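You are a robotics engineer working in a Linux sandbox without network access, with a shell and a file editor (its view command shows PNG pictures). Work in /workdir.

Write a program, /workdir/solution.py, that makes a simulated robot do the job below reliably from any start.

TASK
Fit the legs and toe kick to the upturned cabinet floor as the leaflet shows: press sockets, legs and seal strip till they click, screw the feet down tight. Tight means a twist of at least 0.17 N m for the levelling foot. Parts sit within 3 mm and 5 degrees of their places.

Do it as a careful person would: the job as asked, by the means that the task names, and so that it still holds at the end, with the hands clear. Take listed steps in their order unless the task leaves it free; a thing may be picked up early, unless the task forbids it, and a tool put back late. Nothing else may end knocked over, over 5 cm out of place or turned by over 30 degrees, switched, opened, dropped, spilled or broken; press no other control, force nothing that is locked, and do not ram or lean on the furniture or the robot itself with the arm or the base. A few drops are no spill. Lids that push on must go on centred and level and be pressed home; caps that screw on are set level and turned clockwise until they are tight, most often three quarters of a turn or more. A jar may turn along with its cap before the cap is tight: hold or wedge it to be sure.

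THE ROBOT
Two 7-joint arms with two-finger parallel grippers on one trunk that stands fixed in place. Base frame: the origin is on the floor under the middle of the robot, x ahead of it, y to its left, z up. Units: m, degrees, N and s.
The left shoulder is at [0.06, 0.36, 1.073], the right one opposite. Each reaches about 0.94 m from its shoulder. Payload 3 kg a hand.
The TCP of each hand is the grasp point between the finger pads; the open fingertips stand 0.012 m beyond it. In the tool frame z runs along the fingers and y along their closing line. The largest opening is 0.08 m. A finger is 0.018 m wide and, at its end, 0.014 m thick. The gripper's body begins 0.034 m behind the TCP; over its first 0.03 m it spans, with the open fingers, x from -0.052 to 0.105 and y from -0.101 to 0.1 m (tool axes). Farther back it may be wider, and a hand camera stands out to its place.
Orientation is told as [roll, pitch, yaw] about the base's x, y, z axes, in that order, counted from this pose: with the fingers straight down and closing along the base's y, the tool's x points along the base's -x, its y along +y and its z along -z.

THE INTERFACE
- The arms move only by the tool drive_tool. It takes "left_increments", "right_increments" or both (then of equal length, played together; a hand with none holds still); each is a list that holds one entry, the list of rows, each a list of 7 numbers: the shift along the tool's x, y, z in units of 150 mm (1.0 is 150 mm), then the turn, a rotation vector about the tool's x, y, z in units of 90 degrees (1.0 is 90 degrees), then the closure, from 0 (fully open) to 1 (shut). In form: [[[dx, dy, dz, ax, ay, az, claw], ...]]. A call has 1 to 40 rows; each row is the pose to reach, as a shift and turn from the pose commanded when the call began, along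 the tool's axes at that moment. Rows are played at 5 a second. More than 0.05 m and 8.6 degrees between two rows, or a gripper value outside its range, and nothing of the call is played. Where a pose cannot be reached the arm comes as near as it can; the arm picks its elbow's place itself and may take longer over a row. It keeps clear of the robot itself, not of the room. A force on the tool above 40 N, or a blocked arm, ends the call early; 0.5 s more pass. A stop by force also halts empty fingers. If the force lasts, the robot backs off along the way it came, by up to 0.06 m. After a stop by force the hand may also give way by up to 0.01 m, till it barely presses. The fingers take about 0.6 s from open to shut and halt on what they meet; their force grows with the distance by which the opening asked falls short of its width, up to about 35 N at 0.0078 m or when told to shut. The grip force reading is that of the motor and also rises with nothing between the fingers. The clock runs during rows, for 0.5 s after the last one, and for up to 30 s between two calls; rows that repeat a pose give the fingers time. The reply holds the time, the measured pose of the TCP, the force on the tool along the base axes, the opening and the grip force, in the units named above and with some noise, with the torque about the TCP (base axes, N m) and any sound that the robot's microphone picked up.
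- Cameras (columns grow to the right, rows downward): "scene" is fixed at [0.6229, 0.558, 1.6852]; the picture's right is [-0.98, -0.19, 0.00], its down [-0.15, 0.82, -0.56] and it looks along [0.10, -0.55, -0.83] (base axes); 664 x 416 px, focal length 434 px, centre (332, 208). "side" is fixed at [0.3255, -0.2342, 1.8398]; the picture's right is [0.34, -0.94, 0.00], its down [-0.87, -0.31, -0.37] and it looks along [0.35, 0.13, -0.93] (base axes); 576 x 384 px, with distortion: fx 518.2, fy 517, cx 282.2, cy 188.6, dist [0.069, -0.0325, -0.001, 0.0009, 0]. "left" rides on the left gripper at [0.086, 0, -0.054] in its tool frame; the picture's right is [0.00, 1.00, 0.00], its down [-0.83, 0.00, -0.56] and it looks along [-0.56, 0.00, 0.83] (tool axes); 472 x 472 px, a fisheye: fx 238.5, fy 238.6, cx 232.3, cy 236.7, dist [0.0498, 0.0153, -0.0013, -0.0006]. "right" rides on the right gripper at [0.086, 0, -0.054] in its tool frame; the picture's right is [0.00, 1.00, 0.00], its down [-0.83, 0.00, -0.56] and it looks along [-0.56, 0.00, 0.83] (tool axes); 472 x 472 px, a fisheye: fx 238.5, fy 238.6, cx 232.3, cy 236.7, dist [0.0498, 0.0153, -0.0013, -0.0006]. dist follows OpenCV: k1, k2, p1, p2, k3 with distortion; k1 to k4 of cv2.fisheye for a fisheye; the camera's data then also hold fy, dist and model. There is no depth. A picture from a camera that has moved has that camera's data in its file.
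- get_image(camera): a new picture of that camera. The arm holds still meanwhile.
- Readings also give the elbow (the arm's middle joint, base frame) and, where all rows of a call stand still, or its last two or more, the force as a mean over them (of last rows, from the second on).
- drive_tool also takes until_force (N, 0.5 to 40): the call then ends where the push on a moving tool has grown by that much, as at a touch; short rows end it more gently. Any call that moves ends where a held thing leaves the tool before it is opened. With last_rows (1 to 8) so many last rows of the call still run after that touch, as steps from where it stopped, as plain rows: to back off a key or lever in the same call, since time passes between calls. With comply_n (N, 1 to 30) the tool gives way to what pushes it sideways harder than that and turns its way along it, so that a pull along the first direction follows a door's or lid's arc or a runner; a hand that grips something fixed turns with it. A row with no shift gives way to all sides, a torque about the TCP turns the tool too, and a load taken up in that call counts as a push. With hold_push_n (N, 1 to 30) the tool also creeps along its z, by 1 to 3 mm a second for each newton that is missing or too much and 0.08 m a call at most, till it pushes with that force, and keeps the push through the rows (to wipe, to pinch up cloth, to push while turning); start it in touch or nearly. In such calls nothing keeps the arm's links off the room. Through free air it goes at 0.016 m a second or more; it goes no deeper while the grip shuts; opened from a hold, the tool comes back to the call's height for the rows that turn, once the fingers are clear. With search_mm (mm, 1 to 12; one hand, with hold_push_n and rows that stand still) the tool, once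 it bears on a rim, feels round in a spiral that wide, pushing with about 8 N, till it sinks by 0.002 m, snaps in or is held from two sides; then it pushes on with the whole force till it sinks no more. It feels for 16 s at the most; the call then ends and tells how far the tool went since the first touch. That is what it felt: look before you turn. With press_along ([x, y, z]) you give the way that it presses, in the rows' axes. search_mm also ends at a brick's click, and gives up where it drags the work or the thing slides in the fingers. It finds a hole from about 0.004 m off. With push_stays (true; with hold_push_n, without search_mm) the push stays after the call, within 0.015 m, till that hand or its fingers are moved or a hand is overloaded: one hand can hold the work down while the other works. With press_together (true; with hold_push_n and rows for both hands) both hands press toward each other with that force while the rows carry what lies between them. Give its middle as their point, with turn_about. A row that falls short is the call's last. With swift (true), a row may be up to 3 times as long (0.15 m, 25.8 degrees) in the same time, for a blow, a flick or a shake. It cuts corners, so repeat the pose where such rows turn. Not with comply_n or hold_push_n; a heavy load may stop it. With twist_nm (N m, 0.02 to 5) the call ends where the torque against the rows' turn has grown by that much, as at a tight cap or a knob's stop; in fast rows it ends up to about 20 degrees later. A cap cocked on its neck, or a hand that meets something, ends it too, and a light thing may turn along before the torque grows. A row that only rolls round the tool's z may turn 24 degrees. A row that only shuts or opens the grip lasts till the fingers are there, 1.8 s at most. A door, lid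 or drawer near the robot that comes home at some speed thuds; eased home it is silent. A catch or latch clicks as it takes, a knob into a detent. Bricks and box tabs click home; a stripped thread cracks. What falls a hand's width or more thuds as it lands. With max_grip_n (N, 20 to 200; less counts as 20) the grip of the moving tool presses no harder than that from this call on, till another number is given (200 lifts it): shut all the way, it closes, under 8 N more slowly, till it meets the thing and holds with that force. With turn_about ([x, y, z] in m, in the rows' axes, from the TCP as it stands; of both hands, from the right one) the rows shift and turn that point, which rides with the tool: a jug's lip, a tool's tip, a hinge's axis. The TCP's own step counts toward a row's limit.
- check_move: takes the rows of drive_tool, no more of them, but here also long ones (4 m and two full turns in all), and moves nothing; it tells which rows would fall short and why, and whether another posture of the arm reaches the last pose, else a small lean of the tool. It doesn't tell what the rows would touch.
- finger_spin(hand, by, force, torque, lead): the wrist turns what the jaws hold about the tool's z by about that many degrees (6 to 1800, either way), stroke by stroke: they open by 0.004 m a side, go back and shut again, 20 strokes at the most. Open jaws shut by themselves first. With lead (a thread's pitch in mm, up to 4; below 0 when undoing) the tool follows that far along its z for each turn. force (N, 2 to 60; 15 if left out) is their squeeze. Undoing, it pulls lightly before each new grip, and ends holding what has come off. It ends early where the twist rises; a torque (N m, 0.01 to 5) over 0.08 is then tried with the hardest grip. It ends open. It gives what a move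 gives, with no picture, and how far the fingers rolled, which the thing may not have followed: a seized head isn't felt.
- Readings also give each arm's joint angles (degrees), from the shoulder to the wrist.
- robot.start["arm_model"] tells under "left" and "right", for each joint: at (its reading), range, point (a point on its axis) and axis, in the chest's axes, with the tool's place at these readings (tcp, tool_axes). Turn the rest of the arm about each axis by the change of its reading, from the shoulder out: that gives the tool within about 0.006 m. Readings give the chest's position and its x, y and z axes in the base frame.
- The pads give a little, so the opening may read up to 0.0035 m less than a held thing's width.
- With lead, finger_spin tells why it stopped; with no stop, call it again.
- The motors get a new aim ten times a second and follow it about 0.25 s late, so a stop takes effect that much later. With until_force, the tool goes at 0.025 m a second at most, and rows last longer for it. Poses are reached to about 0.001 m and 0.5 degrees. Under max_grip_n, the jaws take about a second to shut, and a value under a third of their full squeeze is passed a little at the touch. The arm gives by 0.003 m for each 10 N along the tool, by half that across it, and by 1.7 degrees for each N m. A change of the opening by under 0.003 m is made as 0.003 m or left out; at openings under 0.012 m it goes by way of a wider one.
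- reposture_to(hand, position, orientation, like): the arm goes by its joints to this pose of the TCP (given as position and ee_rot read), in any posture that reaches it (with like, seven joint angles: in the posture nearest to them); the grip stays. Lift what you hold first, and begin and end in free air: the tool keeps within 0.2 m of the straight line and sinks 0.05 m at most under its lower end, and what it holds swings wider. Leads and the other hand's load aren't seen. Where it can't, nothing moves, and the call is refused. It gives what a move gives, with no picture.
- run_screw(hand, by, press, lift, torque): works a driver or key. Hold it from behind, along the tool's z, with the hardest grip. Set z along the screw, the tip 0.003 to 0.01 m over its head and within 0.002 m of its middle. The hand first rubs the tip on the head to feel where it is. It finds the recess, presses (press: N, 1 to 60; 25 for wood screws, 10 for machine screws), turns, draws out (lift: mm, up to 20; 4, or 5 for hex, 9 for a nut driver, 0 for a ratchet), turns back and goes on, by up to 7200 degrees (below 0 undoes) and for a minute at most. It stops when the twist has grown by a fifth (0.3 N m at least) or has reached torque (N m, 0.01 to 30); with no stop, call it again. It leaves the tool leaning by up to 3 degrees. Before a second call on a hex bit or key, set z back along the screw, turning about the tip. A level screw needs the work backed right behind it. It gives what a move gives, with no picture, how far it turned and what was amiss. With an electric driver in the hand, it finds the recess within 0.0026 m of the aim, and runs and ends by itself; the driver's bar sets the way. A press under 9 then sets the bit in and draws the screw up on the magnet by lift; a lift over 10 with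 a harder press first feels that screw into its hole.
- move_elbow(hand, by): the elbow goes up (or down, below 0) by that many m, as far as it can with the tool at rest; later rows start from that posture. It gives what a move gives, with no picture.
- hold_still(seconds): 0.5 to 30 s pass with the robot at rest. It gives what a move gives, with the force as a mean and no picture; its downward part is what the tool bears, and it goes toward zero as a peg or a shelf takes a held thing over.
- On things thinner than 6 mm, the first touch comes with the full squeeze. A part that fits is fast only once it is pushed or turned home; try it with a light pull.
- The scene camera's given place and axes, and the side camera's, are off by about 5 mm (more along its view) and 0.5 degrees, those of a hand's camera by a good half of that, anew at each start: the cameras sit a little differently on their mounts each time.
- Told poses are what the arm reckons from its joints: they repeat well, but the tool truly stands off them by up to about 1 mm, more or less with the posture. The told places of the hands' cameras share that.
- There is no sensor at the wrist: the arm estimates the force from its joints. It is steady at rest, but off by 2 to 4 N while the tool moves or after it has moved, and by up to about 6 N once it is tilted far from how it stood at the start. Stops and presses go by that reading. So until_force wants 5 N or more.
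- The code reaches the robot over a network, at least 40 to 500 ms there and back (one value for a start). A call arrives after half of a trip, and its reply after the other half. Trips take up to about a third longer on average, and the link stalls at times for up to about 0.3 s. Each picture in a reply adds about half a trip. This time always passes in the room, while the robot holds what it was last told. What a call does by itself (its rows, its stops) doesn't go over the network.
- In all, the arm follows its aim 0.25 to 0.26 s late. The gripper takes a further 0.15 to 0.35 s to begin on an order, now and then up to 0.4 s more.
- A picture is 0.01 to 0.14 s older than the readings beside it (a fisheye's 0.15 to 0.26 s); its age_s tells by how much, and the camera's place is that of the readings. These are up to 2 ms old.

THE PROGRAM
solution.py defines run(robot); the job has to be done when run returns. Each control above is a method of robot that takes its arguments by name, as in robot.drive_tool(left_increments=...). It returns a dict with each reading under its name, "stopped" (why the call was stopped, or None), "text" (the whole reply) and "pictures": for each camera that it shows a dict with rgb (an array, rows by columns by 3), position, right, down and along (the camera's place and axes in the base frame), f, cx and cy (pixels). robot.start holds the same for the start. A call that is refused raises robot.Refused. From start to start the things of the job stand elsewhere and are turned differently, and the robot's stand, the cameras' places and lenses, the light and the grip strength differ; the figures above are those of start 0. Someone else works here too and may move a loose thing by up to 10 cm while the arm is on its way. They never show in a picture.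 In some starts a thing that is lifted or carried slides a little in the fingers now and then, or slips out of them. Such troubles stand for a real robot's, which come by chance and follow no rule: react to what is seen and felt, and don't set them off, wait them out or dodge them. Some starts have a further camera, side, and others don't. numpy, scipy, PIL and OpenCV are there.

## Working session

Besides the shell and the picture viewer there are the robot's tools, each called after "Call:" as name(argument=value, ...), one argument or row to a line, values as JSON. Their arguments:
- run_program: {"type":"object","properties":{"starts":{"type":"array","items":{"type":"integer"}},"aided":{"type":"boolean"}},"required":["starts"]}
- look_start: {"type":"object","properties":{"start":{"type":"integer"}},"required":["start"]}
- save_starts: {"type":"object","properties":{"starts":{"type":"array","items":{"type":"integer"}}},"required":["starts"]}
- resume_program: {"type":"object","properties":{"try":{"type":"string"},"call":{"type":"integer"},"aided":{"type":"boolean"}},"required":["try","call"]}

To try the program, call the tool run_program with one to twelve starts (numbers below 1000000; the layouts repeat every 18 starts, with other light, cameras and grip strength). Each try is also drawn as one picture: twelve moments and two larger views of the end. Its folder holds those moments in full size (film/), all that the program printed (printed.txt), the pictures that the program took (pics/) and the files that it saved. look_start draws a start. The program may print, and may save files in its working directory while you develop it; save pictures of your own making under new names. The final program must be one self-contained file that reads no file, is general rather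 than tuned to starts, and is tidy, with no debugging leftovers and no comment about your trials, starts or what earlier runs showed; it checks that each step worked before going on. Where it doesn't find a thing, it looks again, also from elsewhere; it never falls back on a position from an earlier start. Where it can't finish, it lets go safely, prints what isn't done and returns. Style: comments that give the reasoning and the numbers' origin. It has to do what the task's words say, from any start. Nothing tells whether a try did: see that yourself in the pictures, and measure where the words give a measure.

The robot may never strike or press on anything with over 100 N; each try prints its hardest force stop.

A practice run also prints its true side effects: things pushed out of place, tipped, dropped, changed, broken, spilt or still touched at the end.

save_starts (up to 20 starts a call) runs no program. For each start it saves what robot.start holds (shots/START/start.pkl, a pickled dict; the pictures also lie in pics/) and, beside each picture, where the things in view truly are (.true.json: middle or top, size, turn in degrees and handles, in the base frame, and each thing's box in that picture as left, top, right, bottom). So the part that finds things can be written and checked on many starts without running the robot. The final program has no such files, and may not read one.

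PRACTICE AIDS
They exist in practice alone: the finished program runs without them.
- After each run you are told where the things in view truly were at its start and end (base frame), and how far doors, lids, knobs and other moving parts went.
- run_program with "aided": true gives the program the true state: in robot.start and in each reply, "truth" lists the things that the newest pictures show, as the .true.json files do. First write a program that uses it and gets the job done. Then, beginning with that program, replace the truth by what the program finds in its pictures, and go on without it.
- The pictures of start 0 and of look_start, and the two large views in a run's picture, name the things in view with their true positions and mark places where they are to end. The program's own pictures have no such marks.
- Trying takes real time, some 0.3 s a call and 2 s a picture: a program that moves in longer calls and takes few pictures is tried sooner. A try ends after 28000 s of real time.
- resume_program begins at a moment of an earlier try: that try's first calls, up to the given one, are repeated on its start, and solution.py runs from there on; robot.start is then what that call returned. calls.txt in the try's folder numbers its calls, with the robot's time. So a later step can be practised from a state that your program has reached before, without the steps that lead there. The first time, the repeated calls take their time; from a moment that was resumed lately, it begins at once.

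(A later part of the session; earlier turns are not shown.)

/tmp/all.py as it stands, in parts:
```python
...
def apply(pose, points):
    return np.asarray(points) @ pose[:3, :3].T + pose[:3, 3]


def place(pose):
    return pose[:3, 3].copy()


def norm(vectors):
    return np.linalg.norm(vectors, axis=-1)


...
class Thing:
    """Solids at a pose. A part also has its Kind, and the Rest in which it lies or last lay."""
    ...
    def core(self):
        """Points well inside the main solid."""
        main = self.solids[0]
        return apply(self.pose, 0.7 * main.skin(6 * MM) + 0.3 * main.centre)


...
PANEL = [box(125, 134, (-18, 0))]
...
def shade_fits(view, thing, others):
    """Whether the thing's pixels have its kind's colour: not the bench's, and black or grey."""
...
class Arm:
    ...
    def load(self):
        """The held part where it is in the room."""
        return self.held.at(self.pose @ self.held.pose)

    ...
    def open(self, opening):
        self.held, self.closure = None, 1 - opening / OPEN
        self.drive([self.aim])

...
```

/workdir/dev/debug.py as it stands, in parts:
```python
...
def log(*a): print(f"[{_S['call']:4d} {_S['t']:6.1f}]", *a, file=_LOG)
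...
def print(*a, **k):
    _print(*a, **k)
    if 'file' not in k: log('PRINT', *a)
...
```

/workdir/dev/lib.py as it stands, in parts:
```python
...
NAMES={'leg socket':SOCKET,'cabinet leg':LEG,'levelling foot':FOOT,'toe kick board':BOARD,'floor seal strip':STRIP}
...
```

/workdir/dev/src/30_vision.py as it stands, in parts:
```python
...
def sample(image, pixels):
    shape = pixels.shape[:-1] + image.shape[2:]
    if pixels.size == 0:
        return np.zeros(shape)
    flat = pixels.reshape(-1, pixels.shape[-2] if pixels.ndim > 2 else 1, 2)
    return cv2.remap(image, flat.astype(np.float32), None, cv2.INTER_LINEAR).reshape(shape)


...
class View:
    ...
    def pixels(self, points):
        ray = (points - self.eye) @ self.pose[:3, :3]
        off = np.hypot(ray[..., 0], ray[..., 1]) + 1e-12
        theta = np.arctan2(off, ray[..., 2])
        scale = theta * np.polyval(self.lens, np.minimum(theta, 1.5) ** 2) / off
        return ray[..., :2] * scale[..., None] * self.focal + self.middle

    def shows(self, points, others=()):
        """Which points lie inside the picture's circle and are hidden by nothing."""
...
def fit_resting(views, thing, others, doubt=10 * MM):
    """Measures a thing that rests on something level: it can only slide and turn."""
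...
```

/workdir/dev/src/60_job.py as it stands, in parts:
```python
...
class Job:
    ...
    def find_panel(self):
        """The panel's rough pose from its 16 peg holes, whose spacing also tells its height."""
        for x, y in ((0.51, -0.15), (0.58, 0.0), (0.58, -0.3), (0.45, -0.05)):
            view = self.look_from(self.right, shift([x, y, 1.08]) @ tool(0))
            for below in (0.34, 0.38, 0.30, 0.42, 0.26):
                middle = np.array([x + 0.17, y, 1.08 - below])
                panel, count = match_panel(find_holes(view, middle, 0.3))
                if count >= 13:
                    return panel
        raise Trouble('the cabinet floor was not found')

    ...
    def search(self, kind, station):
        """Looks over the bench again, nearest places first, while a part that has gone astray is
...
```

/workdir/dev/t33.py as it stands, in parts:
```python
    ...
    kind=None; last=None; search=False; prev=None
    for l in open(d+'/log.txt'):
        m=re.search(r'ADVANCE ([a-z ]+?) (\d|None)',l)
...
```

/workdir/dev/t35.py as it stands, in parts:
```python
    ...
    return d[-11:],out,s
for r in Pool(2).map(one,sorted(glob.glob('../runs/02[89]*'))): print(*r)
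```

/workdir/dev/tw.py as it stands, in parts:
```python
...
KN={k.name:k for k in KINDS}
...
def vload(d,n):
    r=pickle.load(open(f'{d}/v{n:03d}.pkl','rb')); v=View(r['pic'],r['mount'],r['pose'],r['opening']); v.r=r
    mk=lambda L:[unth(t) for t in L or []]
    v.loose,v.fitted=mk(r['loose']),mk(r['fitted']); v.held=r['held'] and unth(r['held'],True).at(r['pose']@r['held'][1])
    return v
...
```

```bash
cd /workdir/dev; sed -i 's/for below in (0.34, 0.38, 0.30, 0.42, 0.26):/for below in (0.34, 0.36, 0.32, 0.38, 0.30, 0.40, 0.28):/' src/60_job.py; cat > t36.py <<'E'
# each drop: where it was let go, where it truly came to lie, and what the search made of it
from tw import *
import re
for d in sorted(sum((glob.glob('../runs/'+r+'*') for r in sys.argv[1:]),[])):
    V=[pickle.load(open(f,'rb')) for f in sorted(glob.glob(d+'/v*.pkl'))[19:]]
    V0=[pickle.load(open(f,'rb')) for f in sorted(glob.glob(d+'/v*.pkl'))[:19]]
    L=[l for l in open(d+'/log.txt') if not l.startswith('[') or l[14:19]!='    .']
    drop=None
    for i,l in enumerate(L):
        m=re.search(r'^\[ *(\d+).*DROP (.*)',l)
        if m: drop=m.group(2)
        m=re.search(r'^\[ *(\d+).*PRINT Trouble: the ([a-z ]+) slipped',l)
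        if not m: continue
        c=int(m.group(1)); k=KN[m.group(2)]
        old=[(t['name'],np.array(t['centre'])) for r in V0+V if r['call']<c for t in r['truth'] or []]
        new=[]
        for r in [r for r in V if r['call']>c][:6]:
            for t in r['truth'] or []:
                p=np.array(t['centre'])
                if not any(n==t['name'] and norm(p-q)<0.01 for n,q in old) and t['name'] in NAMES and not (r['held'] and p[2]>0.76 and norm(p-place(r['pose']))<0.06):
                    old.append((t['name'],p)); new.append(f"{t['name'].split()[-1]}{(p*1000).round().astype(int)}t{t['tilt']}")
        f=[re.sub(r' +',' ',x[21:]).strip() for x in L[i:i+60] if '  found' in x or 'PRINT' in x or '> take' in x][1:]
        f=list(itertools.takewhile(lambda x:not x.startswith(('Grasp','Troub')),f))
        print(d[-7:],c,drop or 'NATURAL '+k.name,'->',*new,'| rounds',len(f),[x[:70] for x in f if x]); drop=None
E
python3 t36.py 029 | sed 's/  */ /g' | cut -c1-230
```

```text
start18 84 socket [772. 10. 771.] tilt 0 -> socket[773 10 749]t0 | rounds 1 ['socket@[771.9 10.9 750.2] 0.92']
start18 334 leg [688. -24. 881.] tilt 45 -> leg[ 689 -103 754]t90 leg[688 -26 892]t47 | rounds 1 ['leg1@[ 689.1 -102.2 754.3] 0.79']
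start18 400 toe kick [ 689. -368. 885.] tilt 0 -> board[ 693 -370 760]t0 | rounds 1 ['toe kick@[ 693.3 -369.4 760.2] 0.91']
start18 522 foot [ 688. -261. 861.] tilt 0 -> foot[ 682 -318 736]t180 | rounds 2 ['foot3@[ 681.4 -317.6 736.2] 0.89']
start18 554 foot [ 583. -266. 771.] tilt 0 -> | rounds 2 ['foot@[ 583.4 -265.7 736.2] 0.92', 'foot3@[ 680.9 -317.7 736.2] 0.89']
start18 840 seal strip [ 700. -487. 742.] tilt 0 -> | rounds 1 ['seal strip@[ 699.9 -487.5 730.7] 0.96']
start18 862 seal strip [ 699. -486. 886.] tilt 0 -> | rounds 1 ['seal strip@[ 699. -487.3 730.7] 0.96']
start19 183 socket [668. 35. 801.] tilt 0 -> socket[668 35 758]t0 | rounds 1 ['socket@[667.2 35.1 758.3] 0.97']
start19 211 socket [668. 35. 800.] tilt 0 -> | rounds 1 ['socket@[667.7 34.9 758.3] 0.97']
start19 329 leg [740. 85. 840.] tilt 71 -> leg[606 89 736]t90 | rounds 2 ['leg1@[606.3 89.3 736.4] 0.95']
start19 461 leg [720. 193. 817.] tilt 59 -> leg[747 186 736]t90 leg[688 -25 918]t52 | rounds 1 ['leg1@[746.7 185.2 736.4] 0.98']
start19 536 foot [ 750. -203. 861.] tilt 0 -> foot[ 741 -265 736]t180 | rounds 1 ['foot1@[ 803.6 -171.2 759.2] 0.67 | foot3@[ 740.7 -266.6 736.3] 0.65']
start19 651 foot [760. -24. 861.] tilt 0 -> foot[748 -71 754]t180 foot[ 687 -144 919]t75 | rounds 1 ['foot3@[748.3 -70.3 754.3] 0.91']
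start20 199 leg [688. -24. 869.] tilt 45 -> leg[ 688 -105 754]t90 leg[689 -91 754]t90 | rounds 1 ['leg1@[ 688.2 -105.3 754.6] 0.72']
start20 224 leg [ 689. -105. 790.] tilt 90 -> leg[689 -91 754]t90 leg[688 -25 893]t48 | rounds 1 ['leg1@[689. -91.3 754.6] 0.79']
start20 357 toe kick [ 835. -405. 854.] tilt 0 -> | rounds 1 ['toe kick@[ 835. -403.7 760.5] 0.86']
start20 401 foot [747. -64. 862.] tilt 0 -> foot[732 -97 764]t94 foot[ 663 -406 736]t180 | rounds 1 ['foot2@[732.6 -97.5 763.9] 0.87']
start20 433 foot [ 652. -394. 789.] tilt 62 -> foot[ 663 -406 736]t180 | rounds 1 ['foot3@[ 663. -406.6 736.5] 0.75']
start20 781 NATURAL seal strip -> | rounds 1 ['seal strip@[ 716.4 -489.1 731. ] 0.96']
start20 802 seal strip [ 716. -489. 826.] tilt 0 -> strip[ 276 -261 10]t0 | rounds 1 ['seal strip@[ 716.2 -488.9 731. ] 0.97']
start20 825 seal strip [ 625. -144. 885.] tilt 0 -> strip[ 276 -261 10]t0 | rounds 9 ['rouble: no seal strip is in sight and in reach.']
start21 84 socket [713. 94. 800.] tilt 0 -> socket[689 81 740]t0 | rounds 1 ['socket@[689.9 79.8 739.7] 0.80']
start21 127 socket [690. 80. 763.] tilt 0 -> | rounds 1 ['socket@[689.6 79.7 739.7] 0.82']
start21 406 foot [ 767. -278. 861.] tilt 0 -> foot[ 793 -274 746]t94 | rounds 1 ['foot2@[ 792.5 -274.6 745.1] 0.81']
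start23 151 socket [ 741. -108. 821.] tilt 1 -> socket[727 -96 758]t0 | rounds 1 ['socket@[726.6 -95.2 758.2] 0.89']
start23 218 leg [744. -71. 864.] tilt 35 -> leg[ 745 -102 754]t90 | rounds 1 ['leg1@[ 744.4 -100.9 754.3] 0.74']
start23 453 toe kick [ 731. -289. 887.] tilt 0 -> board[ 736 -292 782]t68 foot[ 739 -413 736]t0 foot[ 808 -435 742]t62 foot[1064 -608 21]t61 | rounds 9 ['foot1@[ 808. -433.8 741.1] 0.89 | foot@[ 738.7 -412.9 736.2] 0.77', 'rouble:
start24 93 socket [667. 161. 801.] tilt 0 -> socket[663 159 740]t0 | rounds 1 ['socket@[663.9 156.9 740.5] 0.91']
start24 167 socket [708. 266. 800.] tilt 0 -> socket[767 261 744]t106 socket[686 -27 867]t54 | rounds 1 ['socket1@[767.8 261. 744.7] 0.77']
start24 213 NATURAL socket -> socket[642 9 749]t0 | rounds 1 ['socket@[642.5 7.9 750.5] 0.98']
start24 240 NATURAL socket -> | rounds 1 ['socket@[642. 7.9 750.5] 0.97']
start24 366 leg [726. -94. 852.] tilt 25 -> leg[ 726 -138 754]t90 | rounds 1 ['leg1@[ 726.2 -138.2 754.6] 0.72']
start24 432 leg [659. 45. 818.] tilt 81 -> leg[614 132 736]t90 leg[687 -27 918]t53 | rounds 1 ['leg1@[613.4 130.9 736.6] 0.98']
start24 536 toe kick [631. -86. 866.] tilt 0 -> board[631 -85 792]t13 | rounds 9 ['rouble: no toe kick is in sight and in reach.']
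start24 784 foot [ 754. -279. 748.] tilt 0 -> foot[823 -58 750]t140 | rounds 6 []
start24 952 foot [675. -36. 893.] tilt 3 -> foot[704 -63 764]t94 | rounds 8 ['foot2@[705.4 -63.7 763.9] 0.93 | foot@[821.9 -56.5 736.5] 0.82', 'rouble: no foot is in sight and in reach.', 'rouble: no foot is in sight and in reach.
start25 148 socket [ 644. -182. 786.] tilt 0 -> socket[ 643 -180 749]t0 | rounds 1 ['socket@[ 643.7 -181.2 749.7] 0.97']
start25 242 NATURAL leg -> leg[712 -94 754]t90 | rounds 1 ['leg1@[712.5 -94.9 753.8] 0.70']
start26 81 socket [701. 274. 776.] tilt 0 -> socket[664 292 740]t0 socket[704 393 747]t28 leg[635 172 736]t90 | rounds 1 ['socket@[664.1 290.8 740.4] 0.93']
start26 103 socket [692. 221. 801.] tilt 0 -> socket[704 393 747]t28 leg[635 172 736]t90 | rounds 1 ['leg1@[635.4 172.2 736.5] 0.95 | socket2@[703.3 395.2 740.4] 0.75']
start27 83 socket [772. 9. 771.] tilt 0 -> socket[773 10 749]t0 | rounds 1 ['socket@[772.4 10.1 750. ] 0.98']
start27 338 leg [ 648. -164. 836.] tilt 6 -> leg[664 -76 754]t90 leg[ 687 -146 868]t40 | rounds 1 ['leg1@[664.1 -75.8 754.1] 0.72']
start27 401 toe kick [ 641. -135. 885.] tilt 0 -> board[ 624 -178 765]t28 foot[822 190 26]t94 | rounds 9 ['rouble: no toe kick is in sight and in reach.']
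start28 125 socket [642. 10. 786.] tilt 0 -> socket[643 10 749]t0 | rounds 1 ['socket@[643.3 9.4 750.4] 0.96']
start28 230 leg [577. 346. 759.] tilt 90 -> leg[668 -90 754]t90 | rounds 1 ['leg1@[578.2 346.4 736.5] 0.92 | leg1@[594.2 571.9 736.5] 0.69']
start28 257 leg [688. -26. 869.] tilt 66 -> leg[668 -90 754]t90 leg[687 -25 867]t45 | rounds 1 ['leg1@[668.4 -90.3 754.5] 0.65']
start28 427 toe kick [ 666. -268. 885.] tilt 1 -> board[ 690 -301 750]t42 foot[ 692 -311 16]t180 foot[ 719 -296 736]t0 | rounds 9 ['rouble: no toe kick is in sight and in reach.']
start29 77 NATURAL socket -> socket[590 111 740]t0 | rounds 1 ['socket@[591. 111.2 739.9] 0.85']
start29 386 toe kick [630. -85. 885.] tilt 0 -> board[631 -84 778]t0 board[629 -84 800]t16 | rounds 1 ['toe kick@[631.2 -84.7 777.9] 0.73']
start29 414 toe kick [631. -83. 848.] tilt 1 -> board[629 -84 800]t16 | rounds 9 ['rouble: no toe kick is in sight and in reach.']
```

```bash
cd /workdir/dev; W=170 ./B 029_start25 242 300 | head -14; W=400 ./T 029_start25 "get hold" 8 2 | cut -c1-170; W=170 ./B 029_start25 400 | grep -A8 "get hold"; grep -n "look" ../runs/029_start25/log.txt | awk '{print $2,$5}' | sed -n '40,50p' | tr '\n' ';'
```

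```text
[ 242 509.7] PRINT Trouble: the leg slipped out of the right hand.
[ 255 531.0] found leg1@[712.5 -94.9 753.8] 0.70
[ 255 531.0] < choose_grasp Grasp(left leg1@[712.5 -94.9 753.8] [710.09 -74.05 757.55] lean [0. 0.] yaw -83.4 cost 26) 0.8s 
[ 261 559.0] PRINT Trouble: the leg is not where it was.
[ 274 581.8] found leg1@[712.2 -93.5 753.8] 0.64
[ 274 581.8] < choose_grasp Grasp(left leg1@[712.2 -93.5 753.8] [710.11 -72.25 757.54] lean [-4.98 -0.49] yaw -84.4 cost 45) 1.3s 
[ 278 604.2] PRINT Trouble: the leg is not where it was.
[ 291 625.8] found leg1@[712.1 -94. 753.8] 0.66
[ 291 625.8] < choose_grasp Grasp(left leg1@[712.1 -94. 753.8] [710.07 -73.06 757.55] lean [0. 0.] yaw -84.5 cost 61) 1.6s 
[ 295 647.4] PRINT Trouble: the leg is not where it was.
--- 029_start25 551
[ 543 1245.4] . r move_elbow {'hand': 'right', 'by': 0.3} [ 644.7 -181.6 798.4] [0.3, -0.5, 60.6] F [0.8, 0.8, -1.0] o 0.0459 0.0 
[ 544 1247.3] . r 5 [ 644.3 -182. 856.7] [0.3, -0.6, 60.6] F [-1.2, 1.0, -0.9] o 0.0459 0.1 
[ 544 1247.3] ADVANCE toe kick None
[ 544 1247.3] > choose_grasp list function None
[ 544 1247.3] < choose_grasp Grasp(right toe kick@[ 720. -405.3 759.7] [ 720.6 -430.08 786.45] lean [0. 0.] yaw -178.7 cost 11) 0.3s 
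[ 544 1247.3] > take Grasp(right toe kick@[ 720. -405.3 759.7] [ 720.6 -430.08 786.45] lean [0. 0.] yaw -178.7 cost 11)
[ 545 1249.7] . r 6 [ 669.3 -264.2 876.9] [-0.1, -0.6, 100.9] F [-0.3, 1.1, -1.0] o 0.0299 0.2 
[ 546 1251.8] . r 6 [ 695.3 -347. 896.7] [-0.1, 0.0, 140.9] F [-0.1, 1.4, -0.7] o 0.0299 0.1 
[ 547 1254.3] . r 8 [ 720.3 -430.5 916.6] [0.1, 0.0, -178.9] F [0.4, 1.4, -0.1] o 0.0299 0.1 
[ 548 1254.3] look 99 right 
[ 549 1257.7] . r 6 [ 720.7 -430.3 831.4] [0.1, 0.0, -178.9] F [-0.5, -0.1, -0.5] o 0.0299 0.0 
[ 550 1260.4] . r 9 {'until_force': 7} [ 721.3 -430. 786. ] [0.1, 0.0, -178.9] F [-0.1, -0.5, -1.1] o 0.0299 0.0 
[ 551 1262.1] . r 2 {'max_grip_n': 200} [ 721.2 -429.9 786.3] [0.1, 0.0, -178.4] F [-0.1, -0.4, -1.2] o 0.0 36.2 
[ 551 1262.1] PRINT Trouble: the right hand did not get hold of the toe kick.
[ 551 1262.1] > back_off
[ 552 1263.6] . r 1 [ 721.2 -429.9 786.3] [0.1, 0.0, -178.4] F [-0.1, -0.4, -1.2] o 0.035 0.0 
[ 553 1265.2] . r 3 [ 720.9 -429.8 836.1] [0.1, 0.0, -178.4] F [0.4, 0.6, 0.1] o 0.035 0.0 
[ 553 1265.2] ADVANCE toe kick None
[ 553 1265.2] > survey right [688.2 -86.44 737.7 ] lean [0. 0.] yaw -179.8 tuple
[ 551 1262.1] PRINT Trouble: the right hand did not get hold of the toe kick.
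[ 566 1286.7] found toe kick1@[ 662.4 -318.3 738.5] 0.85
[ 566 1286.7] < choose_grasp Grasp(right toe kick1@[ 662.4 -318.3 738.5] AWKWARD [ 600.4 -326.54 781.26] lean [-22.86 -16.68] yaw 5.2 cost 26) 7.1s 
[ 569 1316.5] PRINT Trouble: the toe kick is not where it was.
[ 580 1335.4] found 
[ 588 1356.1] found toe kick1@[ 662.6 -318.5 738.5] 0.87
[ 588 1356.1] < choose_grasp Grasp(left toe kick1@[ 662.6 -318.5 738.5] AWKWARD [ 603.61 -317.09 775.76] lean [-20.82 -30.79] yaw 5.0 cost 30) 6.9s 
[ 595 1395.5] PRINT Trouble: the toe kick is not where it was.
[ 611 1425.7] found 
207 39;210 40;219 41;231 42;240 43;248 44;251 45;255 46;261 47;267 48;270 49;
```

```bash
cd /workdir/dev; cat t11.py; grep "look" ../runs/029_start25/log.txt | awk '$2>=548 && $2<600 {print $2,$5}' | tr '\n' ';'; ALL=1 SC=1 python3 t11.py 029_start25 3 46 47 99 100 102 103; python3 - <<'E'
import pickle
for n in (99,100): print([(t['name'][-6:],t['centre'],t['tilt'],t['yaw']) for t in pickle.load(open(f'/workdir/runs/029_start25/v{n:03d}.pkl','rb'))['truth'] if t['centre'][1]<-0.22])
E
```

```text
from tw import *
d=glob.glob('../runs/'+sys.argv[1]+'*')[0]; ims=[]
crop=int(os.environ.get('CROP',400)); sc=float(os.environ.get('SC',2))
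for n in map(int,sys.argv[3:]):
    v=vload(d,n); th=([v.held] if v.held else []) if os.environ.get('HELD','1')=='1' else []
    if os.environ.get('ALL'): th+=v.loose+v.fitted
    ims.append(label(draw(v,th,sc,crop=crop if not os.environ.get('ALL') else None,gamma=float(os.environ.get('G',0.5))),str(n)))
montage(ims,int(sys.argv[2]))
548 99;560 100;562 101;566 102;569 103;573 104;576 105;580 106;583 107;585 108;588 109;595 110;[(' board', [0.72, -0.403, 0.76], 0, 1.0), ('g foot', [0.537, -0.309, 0.736], 0, 40.0), ('g foot', [0.663, -0.292, 0.736], 0, -3.0), ('g foot', [0.731, -0.271, 0.736], 0, 178.0), ('g foot', [0.911, -0.276, 0.736], 0, -113.0), (' strip', [0.66, -0.476, 0.73], 0, -176.0)]
[(' board', [0.662, -0.317, 0.741], 38, 0.0), ('g foot', [0.52, -0.302, 0.736], 0, 52.0), ('g foot', [0.663, -0.292, 0.736], 0, -3.0), ('g foot', [0.728, -0.267, 0.736], 0, 179.0), ('g foot', [0.911, -0.276, 0.736], 0, -113.0), (' strip', [0.66, -0.476, 0.73], 0, -176.0)]
```

View /workdir/v/a.png

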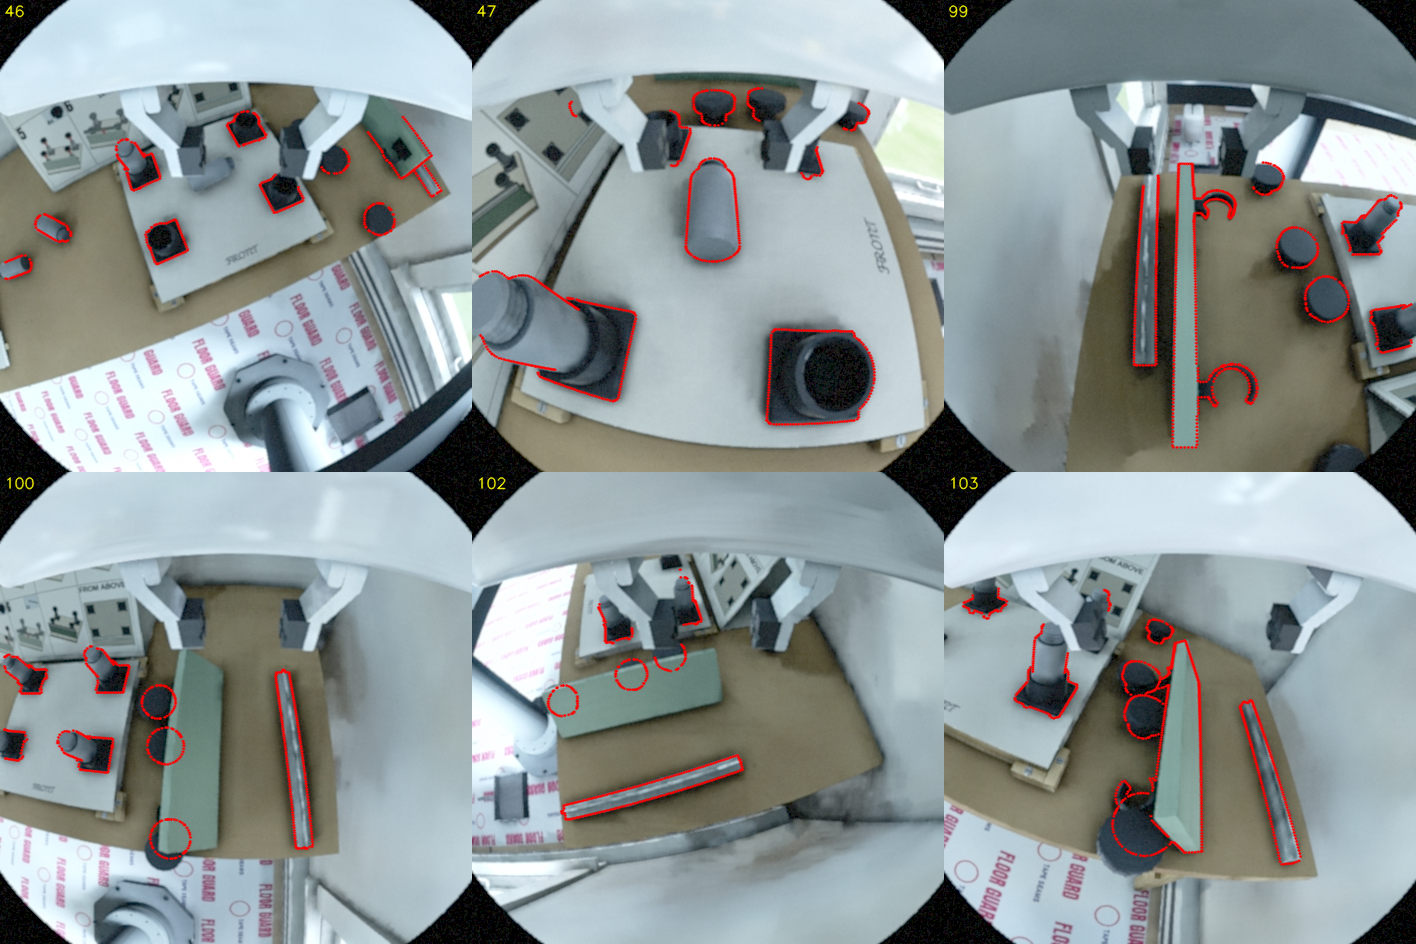

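```bash
cd /workdir/dev; cat > t37.py <<'E'
from tw import *
for d,n,c in (('029_start25',47,(712,-94,754)),('029_start25',103,(662,-318,738)),('029_start25',110,(662,-318,738))):
    v=vload('../runs/'+d,n); th=min(v.loose,key=lambda t:norm(t.centre-np.array(c)/1000))
    others=[o for o in v.loose+v.fitted if o is not th]+[Thing(PANEL,v.r['panel'])]
    f,fit=fit_resting([v],th,others); core=f.core(); core=core[v.shows(core,others)]; px=v.pixels(core)
    print(n,v.shows(apply(th.pose,th.solids[0].corners),others).mean(),'seen',fit.seen,'sup',fit.support,fit.spread*1000,shade_fits(v,f,others),np.median(sample(v.bright,px)),np.percentile(sample(v.warm,px),[50,70]),sample(v.green,px).mean())
E
python3 t37.py
```

```text
47 0.9305555555555556 seen 1.0 sup 0.4049646 [  0.19   0.46   0.     0.     0.   624.69] True 1.0566062 [-0.84 -0.81] 0.0
103 1.0 seen 0.7702702702702703 sup 0.50960994 [  0.41   0.17   0.     0.     0.   125.37] True 1.7350807 [-0.59 -0.58] 0.97560024
110 1.0 seen 0.7731958762886598 sup 0.50556016 [  0.59   0.19   0.     0.     0.   128.72] True 1.7270236 [-0.68 -0.62] 0.8916264
```

```bash
cd /workdir/dev; ls; wc -l src/*; cat build.sh
```

```text
B
C
L
T
base0.py
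base1.py
bench.py
build.sh
cal.py
cal005.pkl
cal017.pkl
cam0.py
corr0_l.npy
corr0_r.npy
debug.py
drop.py
e1.py
e10.py
e11.py
e12.py
e13.py
e2.py
e3.py
e4.py
e5.py
e6.py
e7.py
e8.py
e9.py
geo.py
held_try.py
kin.py
lib.py
mont.py
resume.sh
src
st.py
sub.py
t1.py
t10.py
t11.py
t12.py
t13.py
t14.py
t15.py
t16.py
t17.py
t18.py
t19.py
t2.py
t20.py
t21.py
t22.py
t23.py
t24.py
t25.py
t26.py
t27.py
t28.py
t29.py
t3.py
t30.py
t31.py
t32.py
t33.py
t34.py
t35.py
t36.py
t37.py
t4.py
t5.py
t6.py
t7.py
t8.py
t9.py
tp.py
tq.py
tw.py
undefined.py
  208 src/10_geometry.py
  112 src/20_parts.py
  253 src/30_vision.py
  183 src/35_search.py
  200 src/40_arm.py
  285 src/50_world.py
  506 src/60_job.py
 1747 total
#!/bin/bash
cd /workdir/dev
if [ "$1" = final ]; then cat src/*.py > ../solution.py
else (cat src/*.py; echo; echo "TRACE='set_up survey choose_grasp take hand_over lay_down install set_on screw_down press_home back_off right_up'.split()"; cat debug.py; [ -n "$1" ] && cat "$1") > ../solution.py; fi
python3 -m py_compile ../solution.py && wc -l ../solution.py
```

```bash
cd /workdir/dev; cat src/00* src/10* src/20*
```

```text
import contextlib
import copy
import dataclasses
import functools
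import itertools

import cv2
import numpy as np
from scipy.optimize import least_squares
from scipy.spatial import ConvexHull, cKDTree
from scipy.spatial.transform import Rotation

# ---------------------------------------------------------------------------------------------
# Geometry. A pose is a 4 x 4 matrix; lengths are in metres and angles in degrees.
# ---------------------------------------------------------------------------------------------
MM = 0.001
X, Y, Z = np.eye(3)


def shift(offset):
    pose = np.eye(4)
    pose[:3, 3] = offset
    return pose


def spin(axis, degrees, about=(0, 0, 0)):
    pose = np.eye(4)
    pose[:3, :3] = cv2.Rodrigues(np.radians(degrees) * np.asarray(axis, float))[0]
    pose[:3, 3] = about - pose[:3, :3] @ about
    return pose


def inverse(pose):
    return np.linalg.inv(pose)


def apply(pose, points):
    return np.asarray(points) @ pose[:3, :3].T + pose[:3, 3]


def place(pose):
    return pose[:3, 3].copy()


def norm(vectors):
    return np.linalg.norm(vectors, axis=-1)


def unit(vectors):
    return vectors / (norm(vectors)[..., None] + 1e-12)


def wrap(degrees, period=360):
    return (degrees + period / 2) % period - period / 2


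def bearing(vector):
    return np.degrees(np.arctan2(vector[1], vector[0]))


def angle(a, b):
    return np.degrees(np.arccos(np.clip(unit(a) @ unit(b), -1, 1)))


def rotation_vector(pose):
    return Rotation.from_matrix(pose[:3, :3]).as_rotvec(degrees=True)


def swing(a, b, about=(0, 0, 0)):
    """The shortest turn that takes direction a to direction b."""
    return spin(unit(np.cross(a, b)), angle(a, b), about)


def nudge(step, about=(0, 0, 0)):
    """Six numbers, a shift and a rotation vector, as a pose."""
    return shift(step[:3]) @ spin(step[3:], 1, about)


def apart(a, b):
    """How far two poses are from each other, in metres and in degrees."""
    return norm(place(a) - place(b)), norm(rotation_vector(inverse(a) @ b))


class Solid:
    """The convex hull of some points (mm). Every shape is made of a few of these."""

    def __init__(self, points):
        points = np.asarray(points, float) * MM
        hull = ConvexHull(points)
        self.corners, self.centre = points[hull.vertices], points[hull.vertices].mean(0)
        self.facets, self.facet_planes = points[hull.simplices], hull.equations
        planes = np.unique(hull.equations.round(7), axis=0)
        self.normals, self.offsets = planes[:, :3], -planes[:, 3]
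        self.neighbours, self.radius = hull.neighbors, norm(self.corners - self.centre).max()

    def may_hide(self, eye, other):
        """A quick test: do the balls round the two overlap, as seen from the eye?"""
        a, b = self.centre - eye, other.centre - eye
        far_a, far_b = (a @ a) ** 0.5, (b @ b) ** 0.5
        apart = a / far_a - b / far_b
        return (apart @ apart) ** 0.5 < 1.5 * (self.radius / far_a + other.radius / far_b)

    def gap(self, points):
        """Distance from the outside, a little too small off the edges; below 0 inside."""
        return (points @ self.normals.T - self.offsets).max(-1)

    def entry(self, eye, points, grow):
        """Where each ray from the eye enters (1 = at its point); infinite for a miss."""
        slope = (points - eye) @ self.normals.T + 1e-12
        reach = (self.offsets + grow - self.normals @ eye) / slope
        enter = np.where(slope < 0, reach, 0).max(-1)
        leave = np.where(slope > 0, reach, np.inf).min(-1)
        return np.where(enter < leave, enter, np.inf)

    def rim(self, eye, spacing):
        """Points on the edges between facets seen and unseen, and the way out at each."""
        seen = self.facet_planes @ np.r_[eye, 1] > 0
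        facet, opposite = np.nonzero(seen[:, None] & ~seen[self.neighbours])
        start = self.facets[facet, (opposite + 1) % 3]
        run = self.facets[facet, (opposite + 2) % 3] - start
        ends = np.cumsum(norm(run))
        marks = np.arange(spacing / 2, norm(run).sum(), spacing)
        edge = np.searchsorted(ends, marks)
        points = start[edge] + run[edge] * (1 - (ends[edge] - marks) / norm(run)[edge])[:, None]
        out = unit(np.cross(points - eye, run[edge]))
        return points, out * np.sign(((points - self.centre) * out).sum(1))[:, None]

    @functools.cache
    def skin(self, spacing):
        """Points all over the surface, about one to a cube of that size, and the corners."""
        points = []
        for facet in self.facets:
            count = int(2 * norm(facet - facet[[1, 2, 0]]).max() / spacing) + 1
            i, j = np.triu_indices(count + 1)
            points.append(np.c_[i, j - i, count - j] / count @ facet)
        points = np.concatenate(points)
        outer_first = points[np.argsort(-norm(points - self.centre))]
        _, first = np.unique((outer_first / spacing).round(), axis=0, return_index=True)
        return outer_first[first]


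def box(x, y, z, chamfer=0):
    """Each of x, y and z is a range, or the half width of a centred one."""
    ranges = np.array([r if np.ndim(r) else (-r, r) for r in (x, y, z)], float)
    inner = ranges + [chamfer, -chamfer]
    return Solid([corner for axis in np.eye(3, dtype=bool)
                  for corner in itertools.product(*np.where(axis[:, None], ranges, inner))])


def lathe(*profile, x=0, y=0, sides=36):
    """A body of revolution about z, from (radius, height) pairs."""
    turn = np.arange(sides) * 2 * np.pi / sides
    return Solid([(x + r * np.cos(t), y + r * np.sin(t), z) for r, z in profile for t in turn])


class Thing:
    """Solids at a pose. A part also has its Kind, and the Rest in which it lies or last lay."""

    def __init__(self, solids, pose, kind=None, rest=None):
        self.solids, self.pose, self.kind, self.rest = solids, pose, kind, rest
        self.corners = np.concatenate([solid.corners for solid in solids])
        self.local_centre = (self.corners.min(0) + self.corners.max(0)) / 2
        self.radius = norm(self.corners - self.local_centre).max()

    @property
    def centre(self):
        return apply(self.pose, self.local_centre)

    def at(self, pose):
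        twin = copy.copy(self)
        twin.pose = pose
        return twin

    def heights(self):
        z = apply(self.pose, self.corners)[:, 2]
        return z.min(), z.max()

    def gap(self, points, within):
        """The least distance to any of the points, or `within` if that is less."""
        near = apply(inverse(self.pose), points[norm(points - self.centre) < self.radius + within])
        return min(solid.gap(near).min(initial=within) for solid in self.solids)

    def entry(self, eye, points, grow=0.0):
        back = inverse(self.pose)
        eye, points = apply(back, eye), apply(back, points)
        return np.min([solid.entry(eye, points, grow) for solid in self.solids], axis=0)

    def outline(self, eye, spacing):
        """Points on the silhouette as seen from the eye, and the way out at each."""
        eye = apply(inverse(self.pose), eye)
        rims = []
        for solid in self.solids:
            points, out = solid.rim(eye, spacing)
            free = np.ones(len(points), bool)
            for other in self.solids:
                if other is not solid and other.may_hide(eye, solid):
                    free &= np.isinf(other.entry(eye, points + 0.2 * MM * out, 0))
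            rims.append((points[free], out[free]))
        points, out = (np.concatenate(column) for column in zip(*rims))
        return apply(self.pose, points), out @ self.pose[:3, :3].T

    def skin(self, spacing):
        return apply(self.pose, np.concatenate([solid.skin(spacing) for solid in self.solids]))

    def core(self):
        """Points well inside the main solid."""
        main = self.solids[0]
        return apply(self.pose, 0.7 * main.skin(6 * MM) + 0.3 * main.centre)


# ---------------------------------------------------------------------------------------------
# The parts, the cabinet floor and the hand. All sizes (mm) are measured from close pictures.
# A part's frame has its origin at the middle of its underside, as it stands when fitted.
# ---------------------------------------------------------------------------------------------
@dataclasses.dataclass(eq=False)
class Rest:
    """A way for a part to lie on a flat top, and where the jaws can take it then."""
    turn: np.ndarray    # from upright
    width: float        # between the jaws
    handles: list       # places for the pads' middle
    run: np.ndarray     # how far from there they may be, either way, if need be
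    across: np.ndarray  # the line along which the jaws close
    step: int = 180     # and the turn about z after which they close squarely again


@dataclasses.dataclass(eq=False)
class Kind:
    name: str
    count: int
    solids: list        # the main one comes first
    period: int         # it fits the same after this turn about z; 0: after any turn
    shade: tuple        # least and most brightness, as a share of the bench's
    seat: float         # height of its origin over the panel once fitted
    entry: float        # how far above that it first meets what takes it
    bears: float        # and how far above that it rests till it is pressed or screwed home
    rests: list         # upright comes first
    delivered: int = 0  # the one in which it is laid out

    @property
    def width(self):
        return self.rests[0].width

    def at(self, pose, rest=None):
        return Thing(self.solids, pose, self, rest or self.rests[0])

    def resting(self, rest, spot, yaw=0):
        """The part lying so, with its middle over a spot of the ground."""
        thing = self.at(spin(Z, yaw) @ rest.turn, rest)
        return thing.at(shift(spot - thing.centre * [1, 1, 0] - thing.heights()[0] * Z) @ thing.pose)


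PEGS = list(itertools.product((-16, 16), repeat=2))
CLIP_X, CLIP_Y = 95, 38         # the clips' middles, along the toe kick and off it


def clip(x):
    """One of the toe kick's C-shaped clips, with its stem and its plate."""
    ring = [Solid([(x + r * np.cos(t), CLIP_Y + r * np.sin(t), z) for r in (16.8, 19.7)
                   for t in np.radians([start, start + 19]) for z in (44, 56)])
            for start in range(47, 313, 19)]
    return ring + [box((x - 6, x + 6), (8, 20), (44, 56)), box((x - 19, x + 19), (8, 10), (36, 63))]


# The slanting rests follow from the sizes: plate and collar, stem and disc, edge and clips.
SOCKET = Kind('socket', 4, [box(25.5, 25.5, (10.5, 17.7), 1.4), lathe((20.4, 15), (20.4, 40))]
              + [lathe((3.3, 0), (4.3, 2), (4.3, 11), x=x, y=y, sides=8) for x, y in PEGS],
              period=90, shade=(0, 1.0), seat=-10, entry=10, bears=2,
              rests=[Rest(np.eye(4), 40.5, [30 * Z], 8 * Z, Y, 15),
                     Rest(spin(Y, 102), 51, [(-14, 0, 13)], 8 * X, Y),
                     Rest(spin(Y, 180), 51, [12 * Z], 2 * Z, Y, 90)])
# A lying leg is taken near its plain end, which leaves room for the other hand.
LEG = Kind('leg', 4, [lathe((14.4, 0), (16.1, 1.7), (16.1, 58.8), (13.4, 62.2)),
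                      lathe((10.7, 61), (10.7, 73), (9.7, 74))],
           period=0, shade=(0.5, 5), seat=8, entry=22, bears=2.5, delivered=1,
           rests=[Rest(np.eye(4), 32, [49 * Z], 8 * Z, Y, 15), Rest(spin(Y, 90), 32, [16 * Z], 40 * Z, Y)])
FOOT = Kind('foot', 4, [lathe((25.2, 19), (25.4, 30.6), (24.8, 32)),
                        lathe((14.7, 0), (15.6, 0.9), (15.6, 20))],
            period=0, shade=(0, 1.3), seat=70, entry=12, bears=9,
            rests=[Rest(np.eye(4), 50, [26 * Z], 4 * Z, Y, 15), Rest(spin(Y, 62), 50, [26 * Z], 4 * Z, Y),
                   Rest(spin(Y, 90), 50, [26 * Z], 4 * Z, Y), Rest(spin(Y, 180), 31, [6 * Z], 3 * Z, Y, 15)])
BOARD = Kind('toe kick', 1, [box(134, 8, (0, 80))] + clip(CLIP_X) + clip(-CLIP_X),
             period=360, shade=(0.3, 6), seat=0, entry=38, bears=0,
             rests=[Rest(np.eye(4), 16, [63 * Z], 70 * X, Y), Rest(spin(X, -41.5), 16, [66 * Z], 60 * X, Y),
                    Rest(spin(X, 90), 32, [(x - 2.7, 52, 50) for x in (CLIP_X, -CLIP_X)], 2 * Z, X)])
# The strip is taken off its middle: the camera then sees an end, and so any slide.
STRIP = Kind('seal strip', 1, [box(134, 10.3, (0, 13)), box(134, 1.5, (12, 21))],
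             period=180, shade=(0.3, 4), seat=70.3, entry=10.5, bears=2,
             rests=[Rest(np.eye(4), 20.5, [(40, 0, 9), (-40, 0, 9)], 50 * X, Y),
                    Rest(spin(X, 90), 21, [(40, 0, 10.5), (-40, 0, 10.5)], 50 * X, Z)])
KINDS = [SOCKET, LEG, BOARD, FOOT, STRIP]       # in the leaflet's order
# The far stations come first, so that a leaning hand never has to reach over a taller part.
STEPS = [(kind, station) for kind in KINDS for station in (range(4) if kind.count > 1 else [None])]

# The panel's frame: origin at the middle of its top, x away from its front edge.
PANEL = [box(125, 134, (-18, 0))]
STATIONS = np.array([(86, 95, 0), (86, -95, 0), (-44, 95, 0), (-44, -95, 0)]) * MM
HOLES = np.array([station + np.array([x, y, 0]) * MM for station in STATIONS for x, y in PEGS])
HOLE = [lathe((4.7, -0.1), (4.7, 0), sides=24)]
CORNER_BLOCKS = [box(sorted((85 * x, 140 * x)), sorted((95 * y, 149 * y)), (-18, -3))
                 for x in (1, -1) for y in (1, -1)]

# The leaflet's stand is a wedge; its origin is at the middle of its front edge.
LEAFLET = [Solid([(x, y, z) for x, z in ((0, 0), (193, 0), (193, 265)) for y in (-210, 210)])]


@functools.cache
def hand_solids(opening):
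    """The hand in the tool frame at an opening in whole mm; its camera sees the first five."""
    half = opening / 2
    solids = []
    for side in (1, -1):
        solids.append(box(9, sorted((side * half, side * (half + 14))), (-5, 12.5)))
        solids.append(Solid([(x, side * (half + y), z) for x in (-11, 11)
                             for y, z in ((0, -5), (14, -5), (27, -20), (27, -34), (0, -34))]))
    body = Solid([(side * x, y, z) for side in (1, -1) for y in (-102, 102)
                  for x, z in ((21, -34), (33, -100))])
    plug, camera, stay = (box((-52, -25), 17, (-80, -45)), box((74, 108), 16, (-85, -48)),
                          box((30, 80), 10, (-100, -70)))
    wrist, knob = lathe((48, -260), (48, -100), sides=16), box(95, 28, (-150, -115))
    return solids + [body, plug, camera, stay, wrist, knob]cat: 'src/00*': No such file or directory
```

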